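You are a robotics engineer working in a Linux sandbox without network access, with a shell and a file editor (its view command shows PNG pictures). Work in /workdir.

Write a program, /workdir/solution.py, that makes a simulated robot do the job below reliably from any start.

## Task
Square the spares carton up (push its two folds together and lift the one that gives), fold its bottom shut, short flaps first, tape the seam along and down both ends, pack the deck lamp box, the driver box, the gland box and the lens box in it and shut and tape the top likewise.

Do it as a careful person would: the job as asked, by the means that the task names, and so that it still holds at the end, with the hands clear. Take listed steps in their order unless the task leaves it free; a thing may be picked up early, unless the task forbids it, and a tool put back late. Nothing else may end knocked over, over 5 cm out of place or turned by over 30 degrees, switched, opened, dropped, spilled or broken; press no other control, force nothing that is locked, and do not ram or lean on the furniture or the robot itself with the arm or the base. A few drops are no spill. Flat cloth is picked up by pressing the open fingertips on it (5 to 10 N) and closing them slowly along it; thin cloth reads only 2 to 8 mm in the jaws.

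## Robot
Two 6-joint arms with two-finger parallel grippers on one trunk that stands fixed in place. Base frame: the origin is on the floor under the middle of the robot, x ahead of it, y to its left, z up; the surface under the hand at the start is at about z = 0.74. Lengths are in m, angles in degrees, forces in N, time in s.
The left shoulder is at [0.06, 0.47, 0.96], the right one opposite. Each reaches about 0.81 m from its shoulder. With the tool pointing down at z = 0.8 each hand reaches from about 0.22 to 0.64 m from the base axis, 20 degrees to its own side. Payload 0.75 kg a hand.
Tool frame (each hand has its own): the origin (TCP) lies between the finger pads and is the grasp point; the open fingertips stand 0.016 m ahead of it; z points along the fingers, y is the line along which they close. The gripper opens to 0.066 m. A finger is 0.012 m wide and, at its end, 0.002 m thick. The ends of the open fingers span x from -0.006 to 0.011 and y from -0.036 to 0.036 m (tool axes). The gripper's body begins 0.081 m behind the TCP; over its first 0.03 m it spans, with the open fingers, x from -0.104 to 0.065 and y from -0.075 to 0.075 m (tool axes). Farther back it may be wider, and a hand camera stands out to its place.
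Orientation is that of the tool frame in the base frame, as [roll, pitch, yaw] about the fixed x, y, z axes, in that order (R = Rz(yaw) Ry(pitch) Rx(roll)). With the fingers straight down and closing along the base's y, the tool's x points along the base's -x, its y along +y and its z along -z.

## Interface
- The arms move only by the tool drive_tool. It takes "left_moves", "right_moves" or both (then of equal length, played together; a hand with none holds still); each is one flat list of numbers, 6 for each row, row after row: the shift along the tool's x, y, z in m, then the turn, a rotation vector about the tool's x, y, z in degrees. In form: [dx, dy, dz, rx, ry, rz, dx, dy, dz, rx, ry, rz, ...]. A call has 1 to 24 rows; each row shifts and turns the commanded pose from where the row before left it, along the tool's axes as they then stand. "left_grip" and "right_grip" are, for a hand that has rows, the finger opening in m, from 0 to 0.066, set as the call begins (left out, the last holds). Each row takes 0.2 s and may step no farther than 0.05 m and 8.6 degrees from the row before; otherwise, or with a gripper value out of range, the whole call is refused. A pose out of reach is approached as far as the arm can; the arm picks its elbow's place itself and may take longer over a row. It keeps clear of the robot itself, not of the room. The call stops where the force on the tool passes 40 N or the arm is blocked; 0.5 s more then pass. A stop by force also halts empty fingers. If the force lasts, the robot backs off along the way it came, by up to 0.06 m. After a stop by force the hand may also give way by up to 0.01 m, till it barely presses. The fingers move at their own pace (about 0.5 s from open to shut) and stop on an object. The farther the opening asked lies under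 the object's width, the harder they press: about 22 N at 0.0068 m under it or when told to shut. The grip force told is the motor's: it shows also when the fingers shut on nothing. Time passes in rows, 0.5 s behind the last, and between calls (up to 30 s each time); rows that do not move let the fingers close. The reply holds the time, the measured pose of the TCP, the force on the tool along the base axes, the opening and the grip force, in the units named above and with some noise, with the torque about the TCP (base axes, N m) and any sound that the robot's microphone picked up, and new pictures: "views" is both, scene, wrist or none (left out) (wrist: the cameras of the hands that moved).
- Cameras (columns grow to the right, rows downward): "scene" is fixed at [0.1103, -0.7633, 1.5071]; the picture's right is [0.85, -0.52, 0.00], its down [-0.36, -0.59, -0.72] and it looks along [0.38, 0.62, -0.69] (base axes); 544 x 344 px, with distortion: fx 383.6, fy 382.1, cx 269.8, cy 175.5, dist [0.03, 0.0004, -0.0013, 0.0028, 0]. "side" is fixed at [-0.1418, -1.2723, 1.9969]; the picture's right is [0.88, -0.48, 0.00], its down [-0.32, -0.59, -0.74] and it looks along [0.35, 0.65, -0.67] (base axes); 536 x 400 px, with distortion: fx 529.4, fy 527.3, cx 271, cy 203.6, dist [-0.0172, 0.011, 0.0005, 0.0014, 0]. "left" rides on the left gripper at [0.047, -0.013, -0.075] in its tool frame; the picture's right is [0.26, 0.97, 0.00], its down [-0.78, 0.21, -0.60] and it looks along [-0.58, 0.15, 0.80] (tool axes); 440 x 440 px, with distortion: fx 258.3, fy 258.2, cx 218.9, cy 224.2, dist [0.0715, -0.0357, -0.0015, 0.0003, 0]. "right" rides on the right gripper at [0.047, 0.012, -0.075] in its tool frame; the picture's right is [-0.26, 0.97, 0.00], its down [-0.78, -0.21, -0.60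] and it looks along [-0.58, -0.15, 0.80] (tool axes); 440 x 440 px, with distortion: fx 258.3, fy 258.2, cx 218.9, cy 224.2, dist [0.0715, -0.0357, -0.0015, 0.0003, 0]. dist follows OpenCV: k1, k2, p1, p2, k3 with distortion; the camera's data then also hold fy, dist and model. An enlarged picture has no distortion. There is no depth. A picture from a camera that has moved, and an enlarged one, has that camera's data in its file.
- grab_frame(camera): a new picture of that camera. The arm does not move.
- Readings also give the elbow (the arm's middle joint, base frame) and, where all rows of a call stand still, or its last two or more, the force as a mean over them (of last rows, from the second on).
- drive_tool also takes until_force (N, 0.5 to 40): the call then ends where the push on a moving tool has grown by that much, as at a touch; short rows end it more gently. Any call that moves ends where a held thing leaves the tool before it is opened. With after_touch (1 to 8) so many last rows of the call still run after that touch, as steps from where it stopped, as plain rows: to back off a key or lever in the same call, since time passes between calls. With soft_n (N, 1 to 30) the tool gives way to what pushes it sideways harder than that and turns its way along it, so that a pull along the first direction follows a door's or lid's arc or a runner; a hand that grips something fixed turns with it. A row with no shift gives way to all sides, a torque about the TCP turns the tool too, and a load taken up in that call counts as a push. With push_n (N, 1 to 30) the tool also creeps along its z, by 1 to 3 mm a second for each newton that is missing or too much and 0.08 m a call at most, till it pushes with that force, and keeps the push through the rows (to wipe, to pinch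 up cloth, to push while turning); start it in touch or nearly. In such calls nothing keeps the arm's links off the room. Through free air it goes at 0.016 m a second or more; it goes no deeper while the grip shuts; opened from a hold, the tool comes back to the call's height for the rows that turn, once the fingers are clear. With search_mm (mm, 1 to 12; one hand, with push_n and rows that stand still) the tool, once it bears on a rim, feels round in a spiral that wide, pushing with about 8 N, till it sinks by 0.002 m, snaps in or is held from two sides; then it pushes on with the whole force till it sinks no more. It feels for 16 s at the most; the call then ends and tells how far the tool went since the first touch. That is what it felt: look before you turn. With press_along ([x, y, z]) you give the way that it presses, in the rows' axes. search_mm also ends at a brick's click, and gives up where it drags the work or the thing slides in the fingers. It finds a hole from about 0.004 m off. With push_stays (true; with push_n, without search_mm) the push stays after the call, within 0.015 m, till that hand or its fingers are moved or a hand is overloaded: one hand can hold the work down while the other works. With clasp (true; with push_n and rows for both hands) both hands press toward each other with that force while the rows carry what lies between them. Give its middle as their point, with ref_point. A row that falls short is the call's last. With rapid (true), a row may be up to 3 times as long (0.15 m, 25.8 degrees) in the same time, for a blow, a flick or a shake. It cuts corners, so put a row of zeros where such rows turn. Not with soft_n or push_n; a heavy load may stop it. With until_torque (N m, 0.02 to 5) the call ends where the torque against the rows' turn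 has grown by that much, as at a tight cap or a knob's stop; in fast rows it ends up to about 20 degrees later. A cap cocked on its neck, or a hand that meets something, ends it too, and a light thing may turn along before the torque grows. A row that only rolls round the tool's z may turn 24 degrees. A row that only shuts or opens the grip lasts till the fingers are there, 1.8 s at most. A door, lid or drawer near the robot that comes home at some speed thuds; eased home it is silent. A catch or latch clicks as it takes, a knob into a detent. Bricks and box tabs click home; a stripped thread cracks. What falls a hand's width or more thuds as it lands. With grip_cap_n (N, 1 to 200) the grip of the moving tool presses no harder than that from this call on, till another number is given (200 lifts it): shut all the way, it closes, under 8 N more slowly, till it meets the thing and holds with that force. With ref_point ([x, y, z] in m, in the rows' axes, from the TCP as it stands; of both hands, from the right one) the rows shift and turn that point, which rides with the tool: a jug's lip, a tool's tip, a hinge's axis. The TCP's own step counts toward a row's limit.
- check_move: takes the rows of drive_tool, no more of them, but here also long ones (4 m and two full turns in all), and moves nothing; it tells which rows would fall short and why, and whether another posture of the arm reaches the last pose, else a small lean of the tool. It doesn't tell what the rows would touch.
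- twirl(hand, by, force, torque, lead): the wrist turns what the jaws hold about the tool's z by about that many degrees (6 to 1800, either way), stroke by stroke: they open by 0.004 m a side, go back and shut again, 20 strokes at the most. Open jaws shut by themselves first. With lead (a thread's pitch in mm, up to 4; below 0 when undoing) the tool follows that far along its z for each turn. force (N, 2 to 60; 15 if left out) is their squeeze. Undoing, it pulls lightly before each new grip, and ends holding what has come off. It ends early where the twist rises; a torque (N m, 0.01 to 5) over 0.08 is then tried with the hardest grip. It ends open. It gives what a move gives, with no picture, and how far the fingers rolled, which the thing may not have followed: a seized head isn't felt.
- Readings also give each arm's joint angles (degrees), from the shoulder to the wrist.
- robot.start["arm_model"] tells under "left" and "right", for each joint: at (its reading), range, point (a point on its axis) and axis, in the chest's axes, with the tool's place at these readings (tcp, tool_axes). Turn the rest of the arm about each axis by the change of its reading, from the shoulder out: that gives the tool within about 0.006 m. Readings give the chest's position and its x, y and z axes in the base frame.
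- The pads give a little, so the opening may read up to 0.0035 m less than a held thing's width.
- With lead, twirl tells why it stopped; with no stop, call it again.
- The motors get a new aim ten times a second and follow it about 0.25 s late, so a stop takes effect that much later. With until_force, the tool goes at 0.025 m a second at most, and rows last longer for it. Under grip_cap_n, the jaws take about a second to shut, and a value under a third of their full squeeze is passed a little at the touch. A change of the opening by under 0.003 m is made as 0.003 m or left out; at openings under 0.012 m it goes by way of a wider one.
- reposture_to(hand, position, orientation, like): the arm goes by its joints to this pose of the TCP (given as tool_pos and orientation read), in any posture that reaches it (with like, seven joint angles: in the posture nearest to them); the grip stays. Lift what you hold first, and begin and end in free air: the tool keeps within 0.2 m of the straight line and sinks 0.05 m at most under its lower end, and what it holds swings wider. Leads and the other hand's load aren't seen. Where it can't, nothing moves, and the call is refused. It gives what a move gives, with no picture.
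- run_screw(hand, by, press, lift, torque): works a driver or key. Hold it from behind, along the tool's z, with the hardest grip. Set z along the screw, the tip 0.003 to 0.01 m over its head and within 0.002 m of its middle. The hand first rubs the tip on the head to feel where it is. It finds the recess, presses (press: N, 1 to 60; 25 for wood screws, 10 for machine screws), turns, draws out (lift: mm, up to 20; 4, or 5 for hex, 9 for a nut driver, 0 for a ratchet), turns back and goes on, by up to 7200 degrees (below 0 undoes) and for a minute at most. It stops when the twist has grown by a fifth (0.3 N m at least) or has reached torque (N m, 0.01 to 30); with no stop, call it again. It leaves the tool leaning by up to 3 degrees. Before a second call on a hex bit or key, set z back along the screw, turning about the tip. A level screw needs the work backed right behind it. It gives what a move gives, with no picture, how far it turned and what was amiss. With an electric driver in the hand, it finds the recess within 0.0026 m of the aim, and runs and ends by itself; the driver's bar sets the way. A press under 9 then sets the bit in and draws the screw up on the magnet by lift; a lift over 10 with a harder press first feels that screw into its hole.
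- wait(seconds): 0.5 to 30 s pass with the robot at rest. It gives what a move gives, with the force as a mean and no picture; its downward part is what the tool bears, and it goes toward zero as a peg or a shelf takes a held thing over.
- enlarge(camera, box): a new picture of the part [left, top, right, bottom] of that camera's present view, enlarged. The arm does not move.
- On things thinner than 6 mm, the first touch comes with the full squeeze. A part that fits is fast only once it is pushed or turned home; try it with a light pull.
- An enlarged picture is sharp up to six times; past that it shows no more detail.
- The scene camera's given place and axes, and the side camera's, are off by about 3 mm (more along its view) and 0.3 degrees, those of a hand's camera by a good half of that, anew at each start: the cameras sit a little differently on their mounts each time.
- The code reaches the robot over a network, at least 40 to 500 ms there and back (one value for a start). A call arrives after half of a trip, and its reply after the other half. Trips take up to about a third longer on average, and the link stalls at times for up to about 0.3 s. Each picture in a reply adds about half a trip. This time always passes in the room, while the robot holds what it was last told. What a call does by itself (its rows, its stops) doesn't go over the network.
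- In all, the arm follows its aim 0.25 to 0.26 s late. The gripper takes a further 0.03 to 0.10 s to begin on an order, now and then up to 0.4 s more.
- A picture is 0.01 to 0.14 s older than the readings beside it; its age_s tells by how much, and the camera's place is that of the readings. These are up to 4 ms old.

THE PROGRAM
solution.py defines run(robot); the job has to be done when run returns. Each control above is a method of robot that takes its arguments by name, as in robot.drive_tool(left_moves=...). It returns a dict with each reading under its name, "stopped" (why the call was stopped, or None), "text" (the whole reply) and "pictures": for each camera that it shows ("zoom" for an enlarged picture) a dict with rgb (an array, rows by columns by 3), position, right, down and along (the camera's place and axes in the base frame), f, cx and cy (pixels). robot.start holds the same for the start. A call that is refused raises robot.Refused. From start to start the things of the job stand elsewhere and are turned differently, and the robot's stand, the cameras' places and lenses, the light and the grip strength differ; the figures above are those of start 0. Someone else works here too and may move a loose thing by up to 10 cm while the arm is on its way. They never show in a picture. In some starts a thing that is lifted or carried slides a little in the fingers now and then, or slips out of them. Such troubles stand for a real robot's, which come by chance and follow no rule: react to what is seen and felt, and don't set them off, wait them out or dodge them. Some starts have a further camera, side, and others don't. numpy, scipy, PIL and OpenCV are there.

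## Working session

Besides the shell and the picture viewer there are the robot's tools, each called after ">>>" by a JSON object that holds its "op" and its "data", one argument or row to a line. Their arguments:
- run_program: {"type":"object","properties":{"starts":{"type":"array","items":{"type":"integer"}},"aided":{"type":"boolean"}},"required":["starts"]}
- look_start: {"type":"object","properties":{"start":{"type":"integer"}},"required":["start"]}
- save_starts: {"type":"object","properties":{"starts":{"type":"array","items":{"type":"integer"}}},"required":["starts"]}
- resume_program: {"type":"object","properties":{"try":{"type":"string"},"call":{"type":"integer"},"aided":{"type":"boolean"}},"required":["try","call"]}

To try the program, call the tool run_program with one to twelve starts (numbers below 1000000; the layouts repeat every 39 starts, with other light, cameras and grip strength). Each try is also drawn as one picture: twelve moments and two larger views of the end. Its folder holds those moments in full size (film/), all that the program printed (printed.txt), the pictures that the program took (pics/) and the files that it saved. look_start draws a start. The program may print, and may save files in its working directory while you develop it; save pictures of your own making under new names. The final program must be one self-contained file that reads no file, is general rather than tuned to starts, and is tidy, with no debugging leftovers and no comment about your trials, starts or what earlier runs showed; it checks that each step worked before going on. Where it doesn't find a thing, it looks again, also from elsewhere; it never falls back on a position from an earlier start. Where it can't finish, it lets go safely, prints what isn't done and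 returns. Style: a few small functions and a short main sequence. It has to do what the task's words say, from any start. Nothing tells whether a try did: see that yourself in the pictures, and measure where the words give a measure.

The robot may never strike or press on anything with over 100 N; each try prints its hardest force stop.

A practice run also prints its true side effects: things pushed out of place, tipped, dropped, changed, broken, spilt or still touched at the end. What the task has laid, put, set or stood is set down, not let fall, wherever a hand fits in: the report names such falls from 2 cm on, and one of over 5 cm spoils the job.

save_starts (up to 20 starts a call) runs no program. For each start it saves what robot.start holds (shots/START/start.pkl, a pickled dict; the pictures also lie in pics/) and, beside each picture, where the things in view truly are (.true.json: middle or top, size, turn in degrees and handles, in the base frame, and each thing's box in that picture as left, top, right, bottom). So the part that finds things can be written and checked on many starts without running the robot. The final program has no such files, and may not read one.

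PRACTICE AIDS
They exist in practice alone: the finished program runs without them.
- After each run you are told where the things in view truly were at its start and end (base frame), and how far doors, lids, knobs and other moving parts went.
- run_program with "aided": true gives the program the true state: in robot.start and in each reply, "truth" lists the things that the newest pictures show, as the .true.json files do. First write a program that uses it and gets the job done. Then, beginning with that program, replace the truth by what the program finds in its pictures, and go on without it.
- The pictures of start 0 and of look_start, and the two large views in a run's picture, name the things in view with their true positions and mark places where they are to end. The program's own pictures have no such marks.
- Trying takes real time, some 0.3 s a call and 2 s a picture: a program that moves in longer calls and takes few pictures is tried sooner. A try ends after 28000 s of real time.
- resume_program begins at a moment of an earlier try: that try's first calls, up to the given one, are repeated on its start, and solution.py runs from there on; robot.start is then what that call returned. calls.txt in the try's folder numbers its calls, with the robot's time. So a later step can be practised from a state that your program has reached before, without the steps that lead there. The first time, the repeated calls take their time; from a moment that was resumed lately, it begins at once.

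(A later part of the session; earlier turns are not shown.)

>>> {"op": "run_program", "data": {
  "starts": [1088,1088,1084,1127,1079,4,9,11,14,17,22,24],
  "aided": true
}}

```text
start 1088: the program ran to its end; ended at 1715 s after 910 calls; force stops 0; side effects: none; picture: runs/098_start1088/film.png
truly, at the start (base frame, m): spares carton middle [0.337, -0.16, 0.742], turned -86.0 degrees; deck lamp box middle [0.467, 0.055, 0.761], turned 64.0 degrees; spares carton inside top [0.293, -0.164, 0.818], turned -86.0 degrees; driver box middle [0.456, 0.149, 0.755], turned 85.0 degrees; gland box middle [0.316, 0.097, 0.756], turned 155.0 degrees; lens box middle [0.571, 0.034, 0.753], turned 79.0 degrees; spares carton back top flap middle [0.437, -0.303, 0.751], turned to 0.0 degrees (shut 90.0, open 0.0); spares carton back wall middle [0.349, -0.31, 0.751], turned to 178.0 degrees (shut 90.0, open 0.0); spares carton front top flap middle [0.426, -0.154, 0.742], turned to 0.0 degrees (shut 90.0, open 0.0); spares carton back bottom flap middle [0.26, -0.317, 0.751], turned to 0.0 degrees (shut 90.0, open 0.0); spares carton left top flap middle [0.419, -0.119, 0.748], turned to 0.0 degrees (shut 90.0, open 0.0); spares carton left wall middle [0.335, -0.125, 0.748], turned to 2.0 degrees (shut 90.0, open 0.0); spares carton front bottom flap middle [0.249, -0.167, 0.742], turned to 0.0 degrees (shut 90.0, open 0.0); spares carton left bottom flap middle [0.25, -0.132, 0.748], turned to 0.0 degrees (shut 90.0, open 0.0); leaflet middle [0.73, -0.201, 0.873], turned -87.0 degrees; red tape gun middle [0.512, -0.616, 0.769], turned 12.0 degrees
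truly, at the end (base frame, m): spares carton middle [0.404, -0.092, 0.792], turned -59.0 degrees; deck lamp box middle [0.296, -0.137, 0.767], turned -147.0 degrees; spares carton inside top [0.339, -0.131, 0.748], turned -59.0 degrees; driver box middle [0.4, -0.198, 0.762], turned -147.0 degrees; gland box middle [0.349, -0.098, 0.762], turned -57.0 degrees; lens box middle [0.374, -0.146, 0.759], turned -147.0 degrees; spares carton left top flap middle [0.304, -0.07, 0.839], turned to 90.0 degrees (shut 90.0, open 0.0); spares carton right top flap middle [0.377, -0.198, 0.839], turned to 90.0 degrees (shut 90.0, open 0.0); spares carton left wall middle [0.283, -0.038, 0.792], turned to 87.6 degrees (shut 90.0, open 0.0); spares carton right wall middle [0.397, -0.23, 0.792], turned to 87.6 degrees (shut 90.0, open 0.0); spares carton back top flap middle [0.308, -0.156, 0.843], turned to 89.7 degrees (shut 90.0, open 0.0); spares carton front top flap middle [0.372, -0.111, 0.843], turned to 90.3 degrees (shut 90.0, open 0.0); spares carton left bottom flap middle [0.304, -0.07, 0.745], turned to 89.7 degrees (shut 90.0, open 0.0); spares carton back wall middle [0.276, -0.176, 0.792], turned to 92.4 degrees (shut 90.0, open 0.0); red tape gun middle [0.525, -0.626, 0.769], turned 10.0 degrees; spares carton front bottom flap middle [0.372, -0.111, 0.742], turned to 90.0 degrees (shut 90.0, open 0.0)
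truly, parts that move: spares carton back top flap turns from 90 (shut) to 0 (open) degrees: 0 at the start, 0 to 90.3 on the way, 89.7 at the end; spares carton back wall turns from 90 (shut) to 0 (open) degrees: 178 at the start, 45 to 178 on the way, 92.4 at the end; spares carton front top flap turns from 90 (shut) to 0 (open) degrees: 0 at the start, -1.4 to 90.3 on the way, 90.3 at the end; spares carton back bottom flap turns from 90 (shut) to 0 (open) degrees: 0 at the start, 0 to 90.3 on the way, 90 at the end; spares carton left top flap turns from 90 (shut) to 0 (open) degrees: 0 at the start, -10.9 to 148.6 on the way, 90 at the end; spares carton left wall turns from 90 (shut) to 0 (open) degrees: 2 at the start, 2 to 135 on the way, 87.6 at the end; spares carton front bottom flap turns from 90 (shut) to 0 (open) degrees: 0 at the start, 0 to 90.3 on the way, 90 at the end; spares carton left bottom flap turns from 90 (shut) to 0 (open) degrees: 0 at the start, -10.5 to 146.9 on the way, 89.7 at the end
Broke off: a move was cut short (stopped (right hand): the held thing left the tool; the commanded pose is now the measured one).
Broke off: a move was cut short (stopped (right hand): the held thing left the tool; the commanded pose is now the measured one).
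Broke off: a move was cut short (out of reach).
Broke off: a move was cut short (stopped in row 7 (right hand): the held thing left the tool; the commanded pose is now the measured one).

start 1084: the program ran to its end; ended at 1224 s after 556 calls; force stops 0; side effects: none; picture: runs/098_start1084/film.png
truly, at the start (base frame, m): spares carton middle [0.301, -0.168, 0.742], turned -77.0 degrees; deck lamp box middle [0.328, 0.168, 0.761], turned 132.0 degrees; spares carton inside top [0.257, -0.178, 0.818], turned -77.0 degrees; driver box middle [0.559, -0.007, 0.755], turned -167.0 degrees; gland box middle [0.533, 0.086, 0.756], turned 108.0 degrees; lens box middle [0.307, 0.036, 0.753], turned 140.0 degrees; spares carton back wall middle [0.333, -0.314, 0.751], turned to 178.0 degrees (shut 90.0, open 0.0); spares carton back top flap middle [0.42, -0.295, 0.751], turned to 0.0 degrees (shut 90.0, open 0.0); spares carton right top flap middle [0.424, -0.33, 0.744], turned to -0.0 degrees (shut 90.0, open 0.0); spares carton right wall middle [0.341, -0.349, 0.744], turned to 2.0 degrees (shut 90.0, open 0.0); spares carton back bottom flap middle [0.247, -0.334, 0.751], turned to 0.0 degrees (shut 90.0, open 0.0); spares carton right bottom flap middle [0.258, -0.367, 0.744], turned to -0.0 degrees (shut 90.0, open 0.0); spares carton front top flap middle [0.387, -0.149, 0.742], turned to 0.0 degrees (shut 90.0, open 0.0); spares carton left top flap middle [0.376, -0.115, 0.748], turned to 0.0 degrees (shut 90.0, open 0.0); spares carton left wall middle [0.293, -0.134, 0.748], turned to 2.0 degrees (shut 90.0, open 0.0); spares carton front bottom flap middle [0.214, -0.188, 0.742], turned to 0.0 degrees (shut 90.0, open 0.0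)
truly, at the end (base frame, m): spares carton middle [0.383, -0.111, 0.792], turned -64.0 degrees; deck lamp box middle [0.269, -0.145, 0.767], turned 26.0 degrees; spares carton inside top [0.313, -0.144, 0.748], turned -64.0 degrees; driver box middle [0.37, -0.214, 0.762], turned -154.0 degrees; gland box middle [0.329, -0.109, 0.762], turned 116.0 degrees; lens box middle [0.345, -0.162, 0.759], turned -153.0 degrees; spares carton left top flap middle [0.284, -0.079, 0.839], turned to 90.0 degrees (shut 90.0, open 0.0); spares carton right top flap middle [0.345, -0.214, 0.839], turned to 90.0 degrees (shut 90.0, open 0.0); spares carton left wall middle [0.266, -0.046, 0.792], turned to 87.6 degrees (shut 90.0, open 0.0); spares carton right wall middle [0.363, -0.247, 0.792], turned to 87.6 degrees (shut 90.0, open 0.0); spares carton front top flap middle [0.348, -0.127, 0.843], turned to 90.3 degrees (shut 90.0, open 0.0); spares carton back top flap middle [0.281, -0.166, 0.843], turned to 89.9 degrees (shut 90.0, open 0.0); spares carton left bottom flap middle [0.284, -0.079, 0.745], turned to 89.7 degrees (shut 90.0, open 0.0); red tape gun middle [0.414, -0.612, 0.769], turned -1.0 degrees; spares carton back wall middle [0.247, -0.182, 0.792], turned to 92.4 degrees (shut 90.0, open 0.0); spares carton right bottom flap middle [0.345, -0.214, 0.745], turned to 89.7 degrees (shut 90.0, open 0.0)
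truly, parts that move: spares carton back wall turns from 90 (shut) to 0 (open) degrees: 178 at the start, 45 to 178 on the way, 92.4 at the end; spares carton back top flap turns from 90 (shut) to 0 (open) degrees: 0 at the start, -0.4 to 90.3 on the way, 89.9 at the end; spares carton right top flap turns from 90 (shut) to 0 (open) degrees: -0 at the start, -10.2 to 143.6 on the way, 90 at the end; spares carton right wall turns from 90 (shut) to 0 (open) degrees: 2 at the start, 2 to 135 on the way, 87.6 at the end; spares carton back bottom flap turns from 90 (shut) to 0 (open) degrees: 0 at the start, 0 to 90.3 on the way, 90 at the end; spares carton right bottom flap turns from 90 (shut) to 0 (open) degrees: -0 at the start, -10.2 to 149.3 on the way, 89.7 at the end; spares carton front top flap turns from 90 (shut) to 0 (open) degrees: 0 at the start, -0.1 to 90.3 on the way, 90.3 at the end; spares carton left top flap turns from 90 (shut) to 0 (open) degrees: 0 at the start, -11 to 149 on the way, 90 at the end

start 1127: the program ran to its end; ended at 962 s after 559 calls; force stops 0; side effects: none; picture: runs/098_start1127/film.png
truly, at the start (base frame, m): spares carton middle [0.337, -0.16, 0.742], turned -86.0 degrees; deck lamp box middle [0.467, 0.055, 0.761], turned 64.0 degrees; spares carton inside top [0.293, -0.164, 0.818], turned -86.0 degrees; driver box middle [0.456, 0.149, 0.755], turned 85.0 degrees; gland box middle [0.316, 0.097, 0.756], turned 155.0 degrees; lens box middle [0.571, 0.034, 0.753], turned 79.0 degrees; spares carton back top flap middle [0.438, -0.303, 0.751], turned to 0.0 degrees (shut 90.0, open 0.0); spares carton back wall middle [0.349, -0.31, 0.751], turned to 178.0 degrees (shut 90.0,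 open 0.0); spares carton right top flap middle [0.436, -0.338, 0.744], turned to -0.0 degrees (shut 90.0, open 0.0); spares carton right wall middle [0.352, -0.345, 0.744], turned to 2.0 degrees (shut 90.0, open 0.0); spares carton back bottom flap middle [0.26, -0.317, 0.751], turned to 0.0 degrees (shut 90.0, open 0.0); spares carton right bottom flap middle [0.267, -0.352, 0.744], turned to -0.0 degrees (shut 90.0, open 0.0); spares carton front top flap middle [0.426, -0.153, 0.742], turned to 0.0 degrees (shut 90.0, open 0.0); spares carton left top flap middle [0.419, -0.119, 0.748], turned to 0.0 degrees (shut 90.0, open 0.0); spares carton left wall middle [0.335, -0.125, 0.748], turned to 2.0 degrees (shut 90.0, open 0.0); spares carton front bottom flap middle [0.249, -0.167, 0.742], turned to 0.0 degrees (shut 90.0, open 0.0)
truly, at the end (base frame, m): spares carton middle [0.399, -0.099, 0.792], turned -59.0 degrees; deck lamp box middle [0.285, -0.142, 0.767], turned -147.0 degrees; spares carton inside top [0.333, -0.139, 0.748], turned -59.0 degrees; driver box middle [0.397, -0.199, 0.762], turned -148.0 degrees; gland box middle [0.346, -0.099, 0.762], turned -58.0 degrees; lens box middle [0.367, -0.151, 0.759], turned -148.0 degrees; spares carton right top flap middle [0.372, -0.204, 0.839], turned to 90.1 degrees (shut 90.0, open 0.0); spares carton left top flap middle [0.297, -0.078, 0.839], turned to 90.4 degrees (shut 90.0, open 0.0); spares carton right wall middle [0.393, -0.236, 0.792], turned to 88.2 degrees (shut 90.0, open 0.0); spares carton left wall middle [0.276, -0.046, 0.792], turned to 88.2 degrees (shut 90.0, open 0.0); spares carton back top flap middle [0.303, -0.163, 0.843], turned to 89.9 degrees (shut 90.0, open 0.0);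 spares carton front top flap middle [0.366, -0.119, 0.843], turned to 90.3 degrees (shut 90.0, open 0.0); spares carton right bottom flap middle [0.372, -0.204, 0.745], turned to 89.7 degrees (shut 90.0, open 0.0); spares carton back wall middle [0.27, -0.183, 0.792], turned to 91.8 degrees (shut 90.0, open 0.0); spares carton left bottom flap middle [0.297, -0.078, 0.745], turned to 89.7 degrees (shut 90.0, open 0.0); red tape gun middle [0.506, -0.626, 0.769], turned 10.0 degrees
truly, parts that move: spares carton back top flap turns from 90 (shut) to 0 (open) degrees: 0 at the start, -0.3 to 90.3 on the way, 89.9 at the end; spares carton back wall turns from 90 (shut) to 0 (open) degrees: 178 at the start, 45 to 178 on the way, 91.8 at the end; spares carton right top flap turns from 90 (shut) to 0 (open) degrees: -0 at the start, -11.3 to 143.9 on the way, 90.1 at the end; spares carton right wall turns from 90 (shut) to 0 (open) degrees: 2 at the start, 2 to 135 on the way, 88.2 at the end; spares carton back bottom flap turns from 90 (shut) to 0 (open) degrees: 0 at the start, 0 to 90.4 on the way, 90 at the end; spares carton right bottom flap turns from 90 (shut) to 0 (open) degrees: -0 at the start, -11.1 to 154 on the way, 89.7 at the end; spares carton front top flap turns from 90 (shut) to 0 (open) degrees: 0 at the start, 0 to 90.3 on the way, 90.3 at the end; spares carton left top flap turns from 90 (shut) to 0 (open) degrees: 0 at the start, -11.9 to 149.4 on the way, 90.4 at the end

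start 1079: the program ran to its end; ended at 1017 s after 557 calls; force stops 0; side effects: none; picture: runs/098_start1079/film.png
truly, at the start (base frame, m): spares carton middle [0.273, -0.207, 0.742], turned -85.0 degrees; deck lamp box middle [0.318, 0.05, 0.761], turned 29.0 degrees; spares carton inside top [0.228, -0.21, 0.818], turned -85.0 degrees; driver box middle [0.52, 0.09, 0.755], turned -2.0 degrees; gland box middle [0.232, 0.228, 0.756], turned -76.0 degrees; lens box middle [0.444, 0.016, 0.753], turned -167.0 degrees; spares carton back wall middle [0.285, -0.356, 0.751], turned to 178.0 degrees (shut 90.0, open 0.0); spares carton back top flap middle [0.374, -0.349, 0.751], turned to 0.0 degrees (shut 90.0, open 0.0); spares carton front top flap middle [0.361, -0.199, 0.742], turned to 0.0 degrees (shut 90.0, open 0.0); spares carton back bottom flap middle [0.197, -0.363, 0.751], turned to 0.0 degrees (shut 90.0, open 0.0); spares carton left wall middle [0.27, -0.172, 0.748], turned to 2.0 degrees (shut 90.0, open 0.0); spares carton left top flap middle [0.355, -0.165, 0.748], turned to 0.0 degrees (shut 90.0, open 0.0); leaflet middle [0.56, -0.253, 0.873], turned -97.0 degrees; spares carton front bottom flap middle [0.184, -0.214, 0.742], turned to 0.0 degrees (shut 90.0, open 0.0); spares carton left bottom flap middle [0.185, -0.179, 0.748], turned to 0.0 degrees (shut 90.0, open 0.0); red tape gun middle [0.407, -0.575, 0.769], turned 8.0 degrees
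truly, at the end (base frame, m): spares carton middle [0.378, -0.107, 0.792], turned -64.0 degrees; deck lamp box middle [0.267, -0.141, 0.767], turned -152.0 degrees; spares carton inside top [0.309, -0.141, 0.748], turned -64.0 degrees; driver box middle [0.377, -0.206, 0.762], turned 29.0 degrees; gland box middle [0.333, -0.101, 0.762], turned 117.0 degrees; lens box middle [0.351, -0.157, 0.759], turned -152.0 degrees; spares carton left top flap middle [0.279, -0.077, 0.838], turned to 91.3 degrees (shut 90.0, open 0.0); spares carton right top flap middle [0.342, -0.21, 0.839], turned to 90.0 degrees (shut 90.0, open 0.0); spares carton left wall middle [0.261, -0.043, 0.792], turned to 87.5 degrees (shut 90.0, open 0.0); spares carton right wall middle [0.36, -0.244, 0.792], turned to 87.5 degrees (shut 90.0, open 0.0); spares carton front top flap middle [0.344, -0.124, 0.843], turned to 90.3 degrees (shut 90.0, open 0.0); leaflet middle [0.59, -0.264, 0.873], turned -90.0 degrees; spares carton back top flap middle [0.277, -0.163, 0.843], turned to 90.0 degrees (shut 90.0, open 0.0); red tape gun middle [0.424, -0.579, 0.769], turned 6.0 degrees; spares carton left bottom flap middle [0.279, -0.077, 0.745], turned to 89.7 degrees (shut 90.0, open 0.0); spares carton back wall middle [0.243, -0.18, 0.792], turned to 92.5 degrees (shut 90.0, open 0.0)
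truly, parts that move: spares carton back wall turns from 90 (shut) to 0 (open) degrees: 178 at the start, 45 to 178 on the way, 92.5 at the end; spares carton back top flap turns from 90 (shut) to 0 (open) degrees: 0 at the start, -0.3 to 90.3 on the way, 90 at the end; spares carton front top flap turns from 90 (shut) to 0 (open) degrees: 0 at the start, -1.8 to 90.4 on the way, 90.3 at the end; spares carton back bottom flap turns from 90 (shut) to 0 (open) degrees: 0 at the start, 0 to 90.4 on the way, 90 at the end; spares carton left wall turns from 90 (shut) to 0 (open) degrees: 2 at the start, 2 to 135 on the way, 87.5 at the end; spares carton left top flap turns from 90 (shut) to 0 (open) degrees: 0 at the start, -11.9 to 151.4 on the way, 91.3 at the end; spares carton front bottom flap turns from 90 (shut) to 0 (open) degrees: 0 at the start, 0 to 90.3 on the way, 90 at the end; spares carton left bottom flap turns from 90 (shut) to 0 (open) degrees: 0 at the start, -12.5 to 146.4 on the way, 89.7 at the end
Broke off: the fingers missed the driver box.

start 4: the program ran to its end; ended at 950 s after 547 calls; force stops 0; side effects: none; picture: runs/098_start4/film.png
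truly, at the start (base frame, m): spares carton middle [0.341, -0.141, 0.742], turned -110.0 degrees; deck lamp box middle [0.239, 0.1, 0.761], turned -5.0 degrees; spares carton inside top [0.299, -0.126, 0.818], turned -110.0 degrees; driver box middle [0.339, 0.1, 0.755], turned 49.0 degrees; gland box middle [0.426, 0.211, 0.756], turned -165.0 degrees; lens box middle [0.514, 0.025, 0.753], turned 22.0 degrees; spares carton left top flap middle [0.433, -0.138, 0.748], turned to 0.0 degrees (shut 90.0, open 0.0); spares carton left wall middle [0.353, -0.108, 0.748], turned to 2.0 degrees (shut 90.0, open 0.0); spares carton front top flap middle [0.425, -0.172, 0.742], turned to 0.0 degrees (shut 90.0, open 0.0); spares carton back top flap middle [0.372, -0.313, 0.751], turned to 0.0 degrees (shut 90.0, open 0.0); spares carton back wall middle [0.289, -0.282, 0.751], turned to 178.0 degrees (shut 90.0, open 0.0); spares carton left bottom flap middle [0.274, -0.079, 0.748], turned to 0.0 degrees (shut 90.0, open 0.0); spares carton front bottom flap middle [0.258, -0.11, 0.742], turned to 0.0 degrees (shut 90.0, open 0.0); spares carton right top flap middle [0.357, -0.344, 0.744], turned to -0.0 degrees (shut 90.0, open 0.0); spares carton right wall middle [0.277, -0.315, 0.744], turned to 2.0 degrees (shut 90.0, open 0.0); spares carton back bottom flap middle [0.206, -0.251, 0.751], turned to 0.0 degrees (shut 90.0, open 0.0)
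truly, at the end (base frame, m): spares carton middle [0.381, -0.116, 0.792], turned -66.0 degrees; deck lamp box middle [0.26, -0.15, 0.767], turned -63.0 degrees; spares carton inside top [0.311, -0.148, 0.748], turned -66.0 degrees; driver box middle [0.364, -0.221, 0.762], turned -154.0 degrees; gland box middle [0.32, -0.114, 0.762], turned -65.0 degrees; lens box middle [0.34, -0.171, 0.759], turned 26.0 degrees; spares carton left top flap middle [0.283, -0.083, 0.838], turned to 91.1 degrees (shut 90.0, open 0.0); spares carton right top flap middle [0.342, -0.218, 0.839], turned to 90.2 degrees (shut 90.0, open 0.0); spares carton left wall middle [0.266, -0.049, 0.792], turned to 87.6 degrees (shut 90.0, open 0.0); spares carton right wall middle [0.359, -0.252, 0.792], turned to 87.6 degrees (shut 90.0, open 0.0); red tape gun middle [0.428, -0.557, 0.769], turned 13.0 degrees; spares carton front top flap middle [0.346, -0.132, 0.843], turned to 90.3 degrees (shut 90.0, open 0.0); spares carton back top flap middle [0.279, -0.169, 0.843], turned to 90.0 degrees (shut 90.0, open 0.0); spares carton left bottom flap middle [0.283, -0.083, 0.745], turned to 89.7 degrees (shut 90.0, open 0.0); spares carton back wall middle [0.244, -0.185, 0.792], turned to 92.4 degrees (shut 90.0, open 0.0); spares carton front bottom flap middle [0.346, -0.132, 0.742], turned to 90.0 degrees (shut 90.0, open 0.0)
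truly, parts that move: spares carton left top flap turns from 90 (shut) to 0 (open) degrees: 0 at the start, -10 to 152 on the way, 91.1 at the end; spares carton left wall turns from 90 (shut) to 0 (open) degrees: 2 at the start, 2 to 135 on the way, 87.6 at the end; spares carton front top flap turns from 90 (shut) to 0 (open) degrees: 0 at the start, 0 to 90.4 on the way, 90.3 at the end; spares carton back top flap turns from 90 (shut) to 0 (open) degrees: 0 at the start, 0 to 90.3 on the way, 90 at the end; spares carton back wall turns from 90 (shut) to 0 (open) degrees: 178 at the start, 45 to 178 on the way, 92.4 at the end; spares carton left bottom flap turns from 90 (shut) to 0 (open) degrees: 0 at the start, -9.9 to 147.2 on the way, 89.7 at the end; spares carton front bottom flap turns from 90 (shut) to 0 (open) degrees: 0 at the start, 0 to 90.3 on the way, 90 at the end; spares carton right top flap turns from 90 (shut) to 0 (open) degrees: -0 at the start, -10.8 to 143.6 on the way, 90.2 at the end

start 9: the program ran to its end; ended at 1091 s after 549 calls; force stops 0; side effects: none; picture: runs/098_start9/film.png
truly, at the start (base frame, m): spares carton middle [0.317, -0.207, 0.742], turned -78.0 degrees; deck lamp box middle [0.46, 0.006, 0.761], turned -98.0 degrees; spares carton inside top [0.273, -0.217, 0.818], turned -78.0 degrees; driver box middle [0.599, 0.103, 0.755], turned -34.0 degrees; gland box middle [0.374, 0.185, 0.756], turned 172.0 degrees; lens box middle [0.307, -0.018, 0.753], turned -149.0 degrees; spares carton back top flap middle [0.436, -0.335, 0.751], turned to 0.0 degrees (shut 90.0, open 0.0); spares carton right top flap middle [0.44, -0.37, 0.744], turned to -0.0 degrees (shut 90.0, open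 0.0); spares carton back wall middle [0.349, -0.354, 0.751], turned to 178.0 degrees (shut 90.0, open 0.0); spares carton right wall middle [0.357, -0.388, 0.744], turned to 2.0 degrees (shut 90.0, open 0.0); leaflet middle [0.682, -0.334, 0.873], turned -85.0 degrees; spares carton front top flap middle [0.404, -0.188, 0.742], turned to 0.0 degrees (shut 90.0, open 0.0); spares carton left top flap middle [0.392, -0.155, 0.748], turned to 0.0 degrees (shut 90.0, open 0.0); spares carton back bottom flap middle [0.262, -0.373, 0.751], turned to 0.0 degrees (shut 90.0, open 0.0); spares carton left wall middle [0.309, -0.173, 0.748], turned to 2.0 degrees (shut 90.0, open 0.0); spares carton right bottom flap middle [0.274, -0.406, 0.744], turned to -0.0 degrees (shut 90.0, open 0.0)
truly, at the end (base frame, m): spares carton middle [0.385, -0.107, 0.792], turned -63.0 degrees; deck lamp box middle [0.263, -0.144, 0.767], turned 28.0 degrees; spares carton inside top [0.316, -0.142, 0.748], turned -63.0 degrees; driver box middle [0.379, -0.207, 0.762], turned 27.0 degrees; gland box middle [0.336, -0.103, 0.762], turned -64.0 degrees; lens box middle [0.352, -0.157, 0.759], turned 28.0 degrees; spares carton left top flap middle [0.286, -0.078, 0.838], turned to 91.2 degrees (shut 90.0, open 0.0); spares carton right top flap middle [0.35, -0.211, 0.839], turned to 90.2 degrees (shut 90.0, open 0.0); spares carton left wall middle [0.267, -0.045, 0.792], turned to 87.5 degrees (shut 90.0, open 0.0); spares carton right wall middle [0.368, -0.244, 0.792], turned to 87.5 degrees (shut 90.0, open 0.0); spares carton back top flap middle [0.285, -0.165, 0.843], turned to 89.9 degrees (shut 90.0, open 0.0); spares carton front top flap middle [0.351, -0.124, 0.843], turned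 to 90.3 degrees (shut 90.0, open 0.0); spares carton left bottom flap middle [0.286, -0.078, 0.745], turned to 89.7 degrees (shut 90.0, open 0.0); spares carton back wall middle [0.251, -0.182, 0.792], turned to 92.5 degrees (shut 90.0, open 0.0); spares carton right bottom flap middle [0.35, -0.211, 0.745], turned to 89.7 degrees (shut 90.0, open 0.0); leaflet middle [0.682, -0.334, 0.873], turned -85.0 degrees
truly, parts that move: spares carton back top flap turns from 90 (shut) to 0 (open) degrees: 0 at the start, -0.3 to 90.3 on the way, 89.9 at the end; spares carton right top flap turns from 90 (shut) to 0 (open) degrees: -0 at the start, -11.4 to 143.9 on the way, 90.2 at the end; spares carton back wall turns from 90 (shut) to 0 (open) degrees: 178 at the start, 45 to 178 on the way, 92.5 at the end; spares carton right wall turns from 90 (shut) to 0 (open) degrees: 2 at the start, 2 to 135 on the way, 87.5 at the end; spares carton front top flap turns from 90 (shut) to 0 (open) degrees: 0 at the start, -0.1 to 90.4 on the way, 90.3 at the end; spares carton left top flap turns from 90 (shut) to 0 (open) degrees: 0 at the start, -13.5 to 151.3 on the way, 91.2 at the end; spares carton back bottom flap turns from 90 (shut) to 0 (open) degrees: 0 at the start, 0 to 90.4 on the way, 90 at the end; spares carton left wall turns from 90 (shut) to 0 (open) degrees: 2 at the start, 2 to 135 on the way, 87.5 at the end

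start 11: the program ran to its end; ended at 945 s after 551 calls; force stops 0; side effects: none; picture: runs/098_start11/film.png
truly, at the start (base frame, m): spares carton middle [0.42, -0.181, 0.742], turned -110.0 degrees; deck lamp box middle [0.335, 0.071, 0.761], turned 134.0 degrees; spares carton inside top [0.379, -0.166, 0.818], turned -110.0 degrees; driver box middle [0.437, 0.016, 0.755], turned -5.0 degrees; gland box middle [0.544, 0.1, 0.756], turned -177.0 degrees; lens box middle [0.515, 0.191, 0.753], turned 163.0 degrees; spares carton back top flap middle [0.452, -0.353, 0.751], turned to 0.0 degrees (shut 90.0, open 0.0); spares carton back wall middle [0.369, -0.322, 0.751], turned to 178.0 degrees (shut 90.0, open 0.0); spares carton left bottom flap middle [0.353, -0.119, 0.748], turned to 0.0 degrees (shut 90.0, open 0.0); spares carton front top flap middle [0.504, -0.212, 0.742], turned to 0.0 degrees (shut 90.0, open 0.0); spares carton back bottom flap middle [0.285, -0.291, 0.751], turned to 0.0 degrees (shut 90.0, open 0.0); spares carton left top flap middle [0.512, -0.178, 0.748], turned to 0.0 degrees (shut 90.0, open 0.0); spares carton left wall middle [0.433, -0.148, 0.748], turned to 2.0 degrees (shut 90.0, open 0.0); spares carton right bottom flap middle [0.277, -0.326, 0.744], turned to -0.0 degrees (shut 90.0, open 0.0); spares carton front bottom flap middle [0.337, -0.151, 0.742], turned to 0.0 degrees (shut 90.0, open 0.0); red tape gun middle [0.525, -0.493, 0.769], turned 26.0 degrees
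truly, at the end (base frame, m): spares carton middle [0.42, -0.095, 0.792], turned -59.0 degrees; deck lamp box middle [0.313, -0.141, 0.767], turned -57.0 degrees; spares carton inside top [0.354, -0.135, 0.748], turned -59.0 degrees; driver box middle [0.422, -0.198, 0.762], turned 34.0 degrees; gland box middle [0.367, -0.097, 0.762], turned -58.0 degrees; lens box middle [0.393, -0.151, 0.76], turned -147.0 degrees; spares carton left top flap middle [0.319, -0.074, 0.838], turned to 92.2 degrees (shut 90.0, open 0.0); spares carton right top flap middle [0.393, -0.202, 0.839], turned to 90.4 degrees (shut 90.0, open 0.0); spares carton left wall middle [0.297, -0.043, 0.792], turned to 87.5 degrees (shut 90.0, open 0.0); spares carton right wall middle [0.414, -0.234, 0.792], turned to 87.5 degrees (shut 90.0, open 0.0); red tape gun middle [0.529, -0.5, 0.769], turned 25.0 degrees; spares carton back top flap middle [0.325, -0.161, 0.843], turned to 90.0 degrees (shut 90.0, open 0.0); spares carton front top flap middle [0.387, -0.115, 0.843], turned to 90.4 degrees (shut 90.0, open 0.0); spares carton left bottom flap middle [0.319, -0.074, 0.745], turned to 89.7 degrees (shut 90.0, open 0.0); spares carton right bottom flap middle [0.393, -0.202, 0.745], turned to 89.7 degrees (shut 90.0, open 0.0); spares carton back wall middle [0.292, -0.181, 0.792], turned to 92.5 degrees (shut 90.0, open 0.0)
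truly, parts that move: spares carton back top flap turns from 90 (shut) to 0 (open) degrees: 0 at the start, -1.1 to 90.3 on the way, 90 at the end; spares carton back wall turns from 90 (shut) to 0 (open) degrees: 178 at the start, 45 to 178 on the way, 92.5 at the end; spares carton left bottom flap turns from 90 (shut) to 0 (open) degrees: 0 at the start, -10.7 to 144.1 on the way, 89.7 at the end; spares carton front top flap turns from 90 (shut) to 0 (open) degrees: 0 at the start, -1.1 to 90.4 on the way, 90.4 at the end; spares carton back bottom flap turns from 90 (shut) to 0 (open) degrees: 0 at the start, 0 to 90.4 on the way, 90 at the end; spares carton left top flap turns from 90 (shut) to 0 (open) degrees: 0 at the start, -10.9 to 153 on the way, 92.2 at the end; spares carton left wall turns from 90 (shut) to 0 (open) degrees: 2 at the start, 2 to 135 on the way, 87.5 at the end; spares carton right bottom flap turns from 90 (shut) to 0 (open) degrees: -0 at the start, -10.7 to 154.1 on the way, 89.7 at the end

start 14: the program ran to its end; ended at 1219 s after 659 calls; force stops 0; side effects: none; picture: runs/098_start14/film.png
truly, at the start (base frame, m): spares carton middle [0.386, -0.14, 0.742], turned -53.0 degrees; deck lamp box middle [0.598, 0.063, 0.761], turned 60.0 degrees; spares carton inside top [0.35, -0.166, 0.818], turned -53.0 degrees; driver box middle [0.596, -0.051, 0.755], turned -23.0 degrees; gland box middle [0.398, 0.214, 0.756], turned 122.0 degrees; lens box middle [0.497, 0.059, 0.753], turned 24.0 degrees; spares carton back wall middle [0.475, -0.26, 0.751], turned to 178.0 degrees (shut 90.0, open 0.0); spares carton back bottom flap middle [0.404, -0.313, 0.751], turned to 0.0 degrees (shut 90.0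, open 0.0); spares carton front bottom flap middle [0.315, -0.192, 0.742], turned to 0.0 degrees (shut 90.0, open 0.0); spares carton left wall middle [0.365, -0.111, 0.748], turned to 2.0 degrees (shut 90.0, open 0.0); spares carton left bottom flap middle [0.297, -0.162, 0.748], turned to 0.0 degrees (shut 90.0, open 0.0); spares carton right bottom flap middle [0.428, -0.339, 0.744], turned to -0.0 degrees (shut 90.0, open 0.0); spares carton back top flap middle [0.547, -0.207, 0.751], turned to 0.0 degrees (shut 90.0, open 0.0); spares carton front top flap middle [0.457, -0.087, 0.742], turned to 0.0 degrees (shut 90.0, open 0.0); spares carton left top flap middle [0.433, -0.061, 0.748], turned to 0.0 degrees (shut 90.0, open 0.0); red tape gun middle [0.52, -0.571, 0.769], turned 31.0 degrees
truly, at the end (base frame, m): spares carton middle [0.416, -0.08, 0.792], turned -60.0 degrees; deck lamp box middle [0.306, -0.121, 0.767], turned -149.0 degrees; spares carton inside top [0.35, -0.118, 0.748], turned -60.0 degrees; driver box middle [0.413, -0.184, 0.762], turned 33.0 degrees; gland box middle [0.366, -0.08, 0.762], turned 120.0 degrees; lens box middle [0.387, -0.133, 0.759], turned 31.0 degrees; spares carton left top flap middle [0.316, -0.056, 0.838], turned to 91.1 degrees (shut 90.0, open 0.0); spares carton right top flap middle [0.386, -0.185, 0.839], turned to 90.2 degrees (shut 90.0, open 0.0); spares carton left wall middle [0.296, -0.024, 0.792], turned to 87.5 degrees (shut 90.0, open 0.0); spares carton right wall middle [0.407, -0.218, 0.792], turned to 87.5 degrees (shut 90.0, open 0.0); spares carton back top flap middle [0.319, -0.142, 0.843], turned to 89.9 degrees (shut 90.0, open 0.0); spares carton front top flap middle [0.383,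 -0.099, 0.843], turned to 90.3 degrees (shut 90.0, open 0.0); red tape gun middle [0.523, -0.58, 0.769], turned 29.0 degrees; spares carton left bottom flap middle [0.316, -0.056, 0.745], turned to 89.7 degrees (shut 90.0, open 0.0); spares carton right bottom flap middle [0.386, -0.185, 0.745], turned to 89.7 degrees (shut 90.0, open 0.0); spares carton back wall middle [0.286, -0.161, 0.792], turned to 92.5 degrees (shut 90.0, open 0.0)
truly, parts that move: spares carton back wall turns from 90 (shut) to 0 (open) degrees: 178 at the start, 45 to 178 on the way, 92.5 at the end; spares carton back bottom flap turns from 90 (shut) to 0 (open) degrees: 0 at the start, 0 to 90.4 on the way, 90 at the end; spares carton front bottom flap turns from 90 (shut) to 0 (open) degrees: 0 at the start, 0 to 90.3 on the way, 90 at the end; spares carton left wall turns from 90 (shut) to 0 (open) degrees: 2 at the start, 2 to 135 on the way, 87.5 at the end; spares carton left bottom flap turns from 90 (shut) to 0 (open) degrees: 0 at the start, -11.2 to 146.9 on the way, 89.7 at the end; spares carton right bottom flap turns from 90 (shut) to 0 (open) degrees: -0 at the start, -11.5 to 153.3 on the way, 89.7 at the end; spares carton back top flap turns from 90 (shut) to 0 (open) degrees: 0 at the start, -0.8 to 90.3 on the way, 89.9 at the end; spares carton front top flap turns from 90 (shut) to 0 (open) degrees: 0 at the start, -0.1 to 90.4 on the way, 90.3 at the end
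Broke off: a move was cut short (stopped in row 2 (right hand): the held thing left the tool; the commanded pose is now the measured one).

start 17: the program ran to its end; ended at 1603 s after 774 calls; force stops 0; side effects: none; picture: runs/098_start17/film.png
truly, at the start (base frame, m): deck lamp box middle [0.369, -0.009, 0.761], turned -2.0 degrees; spares carton inside top [0.349, -0.25, 0.818], turned -120.0 degrees; driver box middle [0.225, 0.043, 0.755], turned 113.0 degrees; gland box middle [0.235, 0.212, 0.756], turned -87.0 degrees; lens box middle [0.412, -0.08, 0.753], turned -174.0 degrees; spares carton back wall middle [0.313, -0.402, 0.751], turned to 178.0 degrees (shut 90.0, open 0.0); spares carton back top flap middle [0.391, -0.446, 0.751], turned to 0.0 degrees (shut 90.0, open 0.0); spares carton right wall middle [0.296, -0.432, 0.744], turned to 2.0 degrees (shut 90.0, open 0.0); spares carton back bottom flap middle [0.236, -0.358, 0.751], turned to 0.0 degrees (shut 90.0, open 0.0); spares carton left bottom flap middle [0.332, -0.199, 0.748], turned to 0.0 degrees (shut 90.0, open 0.0); spares carton front bottom flap middle [0.311, -0.228, 0.742], turned to 0.0 degrees (shut 90.0, open 0.0); spares carton front top flap middle [0.465, -0.316, 0.742], turned to 0.0 degrees (shut 90.0, open 0.0); spares carton left wall middle [0.406, -0.241, 0.748], turned to 2.0 degrees (shut 90.0, open 0.0); spares carton left top flap middle [0.479, -0.284, 0.748], turned to 0.0 degrees (shut 90.0, open 0.0); red tape gun middle [0.438, -0.633, 0.769], turned 10.0 degrees; leaflet middle [0.659, -0.187, 0.873], turned -83.0 degrees
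truly, at the end (base frame, m): spares carton middle [0.379, -0.113, 0.792], turned -67.0 degrees; deck lamp box middle [0.268, -0.14, 0.767], turned -156.0 degrees; spares carton inside top [0.308, -0.142, 0.748], turned -67.0 degrees; driver box middle [0.363, -0.215, 0.762], turned -157.0 degrees; gland box middle [0.327, -0.105, 0.762], turned 114.0 degrees; lens box middle [0.342, -0.164, 0.759], turned -156.0 degrees; spares carton left top flap middle [0.282, -0.076, 0.839], turned to 90.0 degrees (shut 90.0, open 0.0); spares carton right top flap middle [0.337, -0.213, 0.839], turned to 90.0 degrees (shut 90.0, open 0.0); spares carton left wall middle [0.266, -0.042, 0.792], turned to 87.6 degrees (shut 90.0, open 0.0); spares carton right wall middle [0.352, -0.248, 0.792], turned to 87.6 degrees (shut 90.0, open 0.0); spares carton front top flap middle [0.344, -0.127, 0.843], turned to 90.3 degrees (shut 90.0, open 0.0); spares carton back top flap middle [0.275, -0.163, 0.843], turned to 90.0 degrees (shut 90.0, open 0.0); spares carton left bottom flap middle [0.282, -0.076, 0.745], turned to 89.7 degrees (shut 90.0, open 0.0); spares carton back wall middle [0.24, -0.177, 0.792], turned to 92.4 degrees (shut 90.0, open 0.0); red tape gun middle [0.427, -0.64, 0.769], turned 7.0 degrees; spares carton front bottom flap middle [0.344, -0.127, 0.742], turned to 90.0 degrees (shut 90.0, open 0.0)
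truly, parts that move: spares carton back wall turns from 90 (shut) to 0 (open) degrees: 178 at the start, 45 to 178 on the way, 92.4 at the end; spares carton back top flap turns from 90 (shut) to 0 (open) degrees: 0 at the start, -0.3 to 90.3 on the way, 90 at the end; spares carton right wall turns from 90 (shut) to 0 (open) degrees: 2 at the start, 2 to 135 on the way, 87.6 at the end; spares carton back bottom flap turns from 90 (shut) to 0 (open) degrees: 0 at the start, 0 to 90.3 on the way, 90 at the end; spares carton left bottom flap turns from 90 (shut) to 0 (open) degrees: 0 at the start, -9.8 to 147.5 on the way, 89.7 at the end; spares carton front bottom flap turns from 90 (shut) to 0 (open) degrees: 0 at the start, 0 to 90.3 on the way, 90 at the end; spares carton front top flap turns from 90 (shut) to 0 (open) degrees: 0 at the start, -0.7 to 90.3 on the way, 90.3 at the end; spares carton left wall turns from 90 (shut) to 0 (open) degrees: 2 at the start, 2 to 135 on the way, 87.6 at the end
Broke off: a move was cut short (stopped in row 5 (right hand): the held thing left the tool; the commanded pose is now the measured one).
Broke off: a move was cut short (stopped in row 5 (right hand): the held thing left the tool; the commanded pose is now the measured one).

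start 22: the program ran to its end; ended at 1146 s after 561 calls; force stops 0; side effects: none; picture: runs/098_start22/film.png
truly, at the start (base frame, m): spares carton middle [0.431, -0.069, 0.742], turned -79.0 degrees; deck lamp box middle [0.382, 0.276, 0.761], turned -120.0 degrees; spares carton inside top [0.387, -0.077, 0.818], turned -79.0 degrees; driver box middle [0.554, 0.177, 0.755], turned 97.0 degrees; gland box middle [0.392, 0.177, 0.756], turned -95.0 degrees; lens box middle [0.588, 0.088, 0.753], turned 1.0 degrees; spares carton left bottom flap middle [0.341, -0.051, 0.748], turned to 0.0 degrees (shut 90.0, open 0.0); spares carton front bottom flap middle [0.344, -0.086, 0.742], turned to 0.0 degrees (shut 90.0, open 0.0); spares carton left wall middle [0.424, -0.034, 0.748], turned to 2.0 degrees (shut 90.0, open 0.0); spares carton back bottom flap middle [0.373, -0.233, 0.751], turned to 0.0 degrees (shut 90.0, open 0.0); spares carton back wall middle [0.46, -0.216, 0.751], turned to 178.0 degrees (shut 90.0, open 0.0); spares carton left top flap middle [0.508, -0.018, 0.748], turned to 0.0 degrees (shut 90.0, open 0.0); spares carton front top flap middle [0.518, -0.052, 0.742], turned to 0.0 degrees (shut 90.0, open 0.0); spares carton back top flap middle [0.547, -0.199, 0.751], turned to 0.0 degrees (shut 90.0, open 0.0)
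truly, at the end (base frame, m): spares carton middle [0.432, -0.077, 0.792], turned -57.0 degrees; deck lamp box middle [0.317, -0.129, 0.767], turned 125.0 degrees; spares carton inside top [0.367, -0.118, 0.748], turned -57.0 degrees; driver box middle [0.436, -0.179, 0.762], turned -146.0 degrees; gland box middle [0.379, -0.078, 0.762], turned -57.0 degrees; lens box middle [0.407, -0.133, 0.76], turned 33.0 degrees; spares carton left top flap middle [0.33, -0.058, 0.839], turned to 90.0 degrees (shut 90.0, open 0.0); spares carton right top flap middle [0.408, -0.184, 0.839], turned to 90.0 degrees (shut 90.0, open 0.0); spares carton left wall middle [0.308, -0.027, 0.792], turned to 87.6 degrees (shut 90.0, open 0.0); spares carton right wall middle [0.429, -0.215, 0.792], turned to 87.6 degrees (shut 90.0, open 0.0); red tape gun middle [0.526, -0.51, 0.769], turned 23.0 degrees; spares carton back top flap middle [0.338, -0.144, 0.843], turned to 89.9 degrees (shut 90.0, open 0.0); spares carton front top flap middle [0.4, -0.097, 0.843], turned to 90.3 degrees (shut 90.0, open 0.0); spares carton left bottom flap middle [0.33, -0.058, 0.745], turned to 89.7 degrees (shut 90.0, open 0.0); spares carton back wall middle [0.306, -0.165, 0.792], turned to 92.4 degrees (shut 90.0, open 0.0); spares carton back bottom flap middle [0.338, -0.144, 0.742], turned to 90.0 degrees (shut 90.0, open 0.0)
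truly, parts that move: spares carton left bottom flap turns from 90 (shut) to 0 (open) degrees: 0 at the start, -10.1 to 146.7 on the way, 89.7 at the end; spares carton front bottom flap turns from 90 (shut) to 0 (open) degrees: 0 at the start, 0 to 90.3 on the way, 90 at the end; spares carton left wall turns from 90 (shut) to 0 (open) degrees: 2 at the start, 2 to 135 on the way, 87.6 at the end; spares carton back bottom flap turns from 90 (shut) to 0 (open) degrees: 0 at the start, 0 to 90.4 on the way, 90 at the end; spares carton back wall turns from 90 (shut) to 0 (open) degrees: 178 at the start, 45 to 178 on the way, 92.4 at the end; spares carton left top flap turns from 90 (shut) to 0 (open) degrees: 0 at the start, -11.1 to 144.2 on the way, 90 at the end; spares carton front top flap turns from 90 (shut) to 0 (open) degrees: 0 at the start, -1.2 to 90.3 on the way, 90.3 at the end; spares carton back top flap turns from 90 (shut) to 0 (open) degrees: 0 at the start, -0.9 to 90.3 on the way, 89.9 at the end
Broke off: the fingers missed the gland box.
Broke off: a move was cut short (stopped in row 4 (left hand): the held thing left the tool; the commanded pose is now the measured one).

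start 24: the program ran to its end; ended at 937 s after 553 calls; force stops 0; side effects: none; picture: runs/098_start24/film.png
truly, at the start (base frame, m): spares carton middle [0.458, -0.149, 0.742], turned -87.0 degrees; deck lamp box middle [0.38, 0.061, 0.761], turned -162.0 degrees; spares carton inside top [0.413, -0.152, 0.818], turned -87.0 degrees; driver box middle [0.463, 0.025, 0.755], turned -79.0 degrees; gland box middle [0.562, 0.067, 0.756], turned -96.0 degrees; lens box middle [0.618, 0.202, 0.753], turned 140.0 degrees; spares carton back bottom flap middle [0.377, -0.304, 0.751], turned to 0.0 degrees (shut 90.0, open 0.0); spares carton front bottom flap middle [0.369, -0.154, 0.742], turned to 0.0 degrees (shut 90.0, open 0.0); spares carton left bottom flap middle [0.371, -0.119, 0.748], turned to 0.0 degrees (shut 90.0, open 0.0); spares carton right bottom flap middle [0.383, -0.339, 0.744], turned to -0.0 degrees (shut 90.0, open 0.0); spares carton back wall middle [0.466, -0.299, 0.751], turned to 178.0 degrees (shut 90.0, open 0.0); spares carton left wall middle [0.456, -0.114, 0.748], turned to 2.0 degrees (shut 90.0, open 0.0); spares carton right wall middle [0.468, -0.334, 0.744], turned to 2.0 degrees (shut 90.0, open 0.0); spares carton back top flap middle [0.554, -0.294, 0.751], turned to 0.0 degrees (shut 90.0, open 0.0); spares carton front top flap middle [0.546, -0.144, 0.742], turned to 0.0 degrees (shut 90.0, open 0.0); spares carton left top flap middle [0.54, -0.109, 0.748], turned to 0.0 degrees (shut 90.0, open 0.0)
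truly, at the end (base frame, m): spares carton middle [0.414, -0.092, 0.792], turned -61.0 degrees; deck lamp box middle [0.3, -0.132, 0.767], turned 29.0 degrees; spares carton inside top [0.347, -0.129, 0.748], turned -61.0 degrees; driver box middle [0.404, -0.197, 0.762], turned 29.0 degrees; gland box middle [0.354, -0.093, 0.762], turned -61.0 degrees; lens box middle [0.378, -0.147, 0.759], turned -152.0 degrees; spares carton left top flap middle [0.314, -0.066, 0.838], turned to 91.7 degrees (shut 90.0, open 0.0); spares carton right top flap middle [0.382, -0.197, 0.839], turned to 90.3 degrees (shut 90.0, open 0.0); spares carton left wall middle [0.294, -0.034, 0.792], turned to 87.5 degrees (shut 90.0, open 0.0); spares carton right wall middle [0.402, -0.23, 0.792], turned to 87.5 degrees (shut 90.0, open 0.0); spares carton front top flap middle [0.381, -0.11, 0.843], turned to 90.3 degrees (shut 90.0, open 0.0); spares carton back top flap middle [0.316, -0.153, 0.843], turned to 89.9 degrees (shut 90.0, open 0.0); spares carton left bottom flap middle [0.314, -0.066, 0.745], turned to 89.7 degrees (shut 90.0, open 0.0); red tape gun middle [0.495, -0.615, 0.769], turned 28.0 degrees; spares carton back wall middle [0.282, -0.171, 0.792], turned to 92.5 degrees (shut 90.0, open 0.0); spares carton front bottom flap middle [0.381, -0.11, 0.742], turned to 90.0 degrees (shut 90.0, open 0.0)
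truly, parts that move: spares carton back bottom flap turns from 90 (shut) to 0 (open) degrees: 0 at the start, 0 to 90.4 on the way, 90 at the end; spares carton front bottom flap turns from 90 (shut) to 0 (open) degrees: 0 at the start, 0 to 90.3 on the way, 90 at the end; spares carton left bottom flap turns from 90 (shut) to 0 (open) degrees: 0 at the start, -11.3 to 147.2 on the way, 89.7 at the end; spares carton right bottom flap turns from 90 (shut) to 0 (open) degrees: -0 at the start, -11 to 153 on the way, 89.7 at the end; spares carton back wall turns from 90 (shut) to 0 (open) degrees: 178 at the start, 45 to 178 on the way, 92.5 at the end; spares carton left wall turns from 90 (shut) to 0 (open) degrees: 2 at the start, 2 to 135 on the way, 87.5 at the end; spares carton right wall turns from 90 (shut) to 0 (open) degrees: 2 at the start, 2 to 135 on the way, 87.5 at the end; spares carton back top flap turns from 90 (shut) to 0 (open) degrees: 0 at the start, 0 to 90.3 on the way, 89.9 at the end
```

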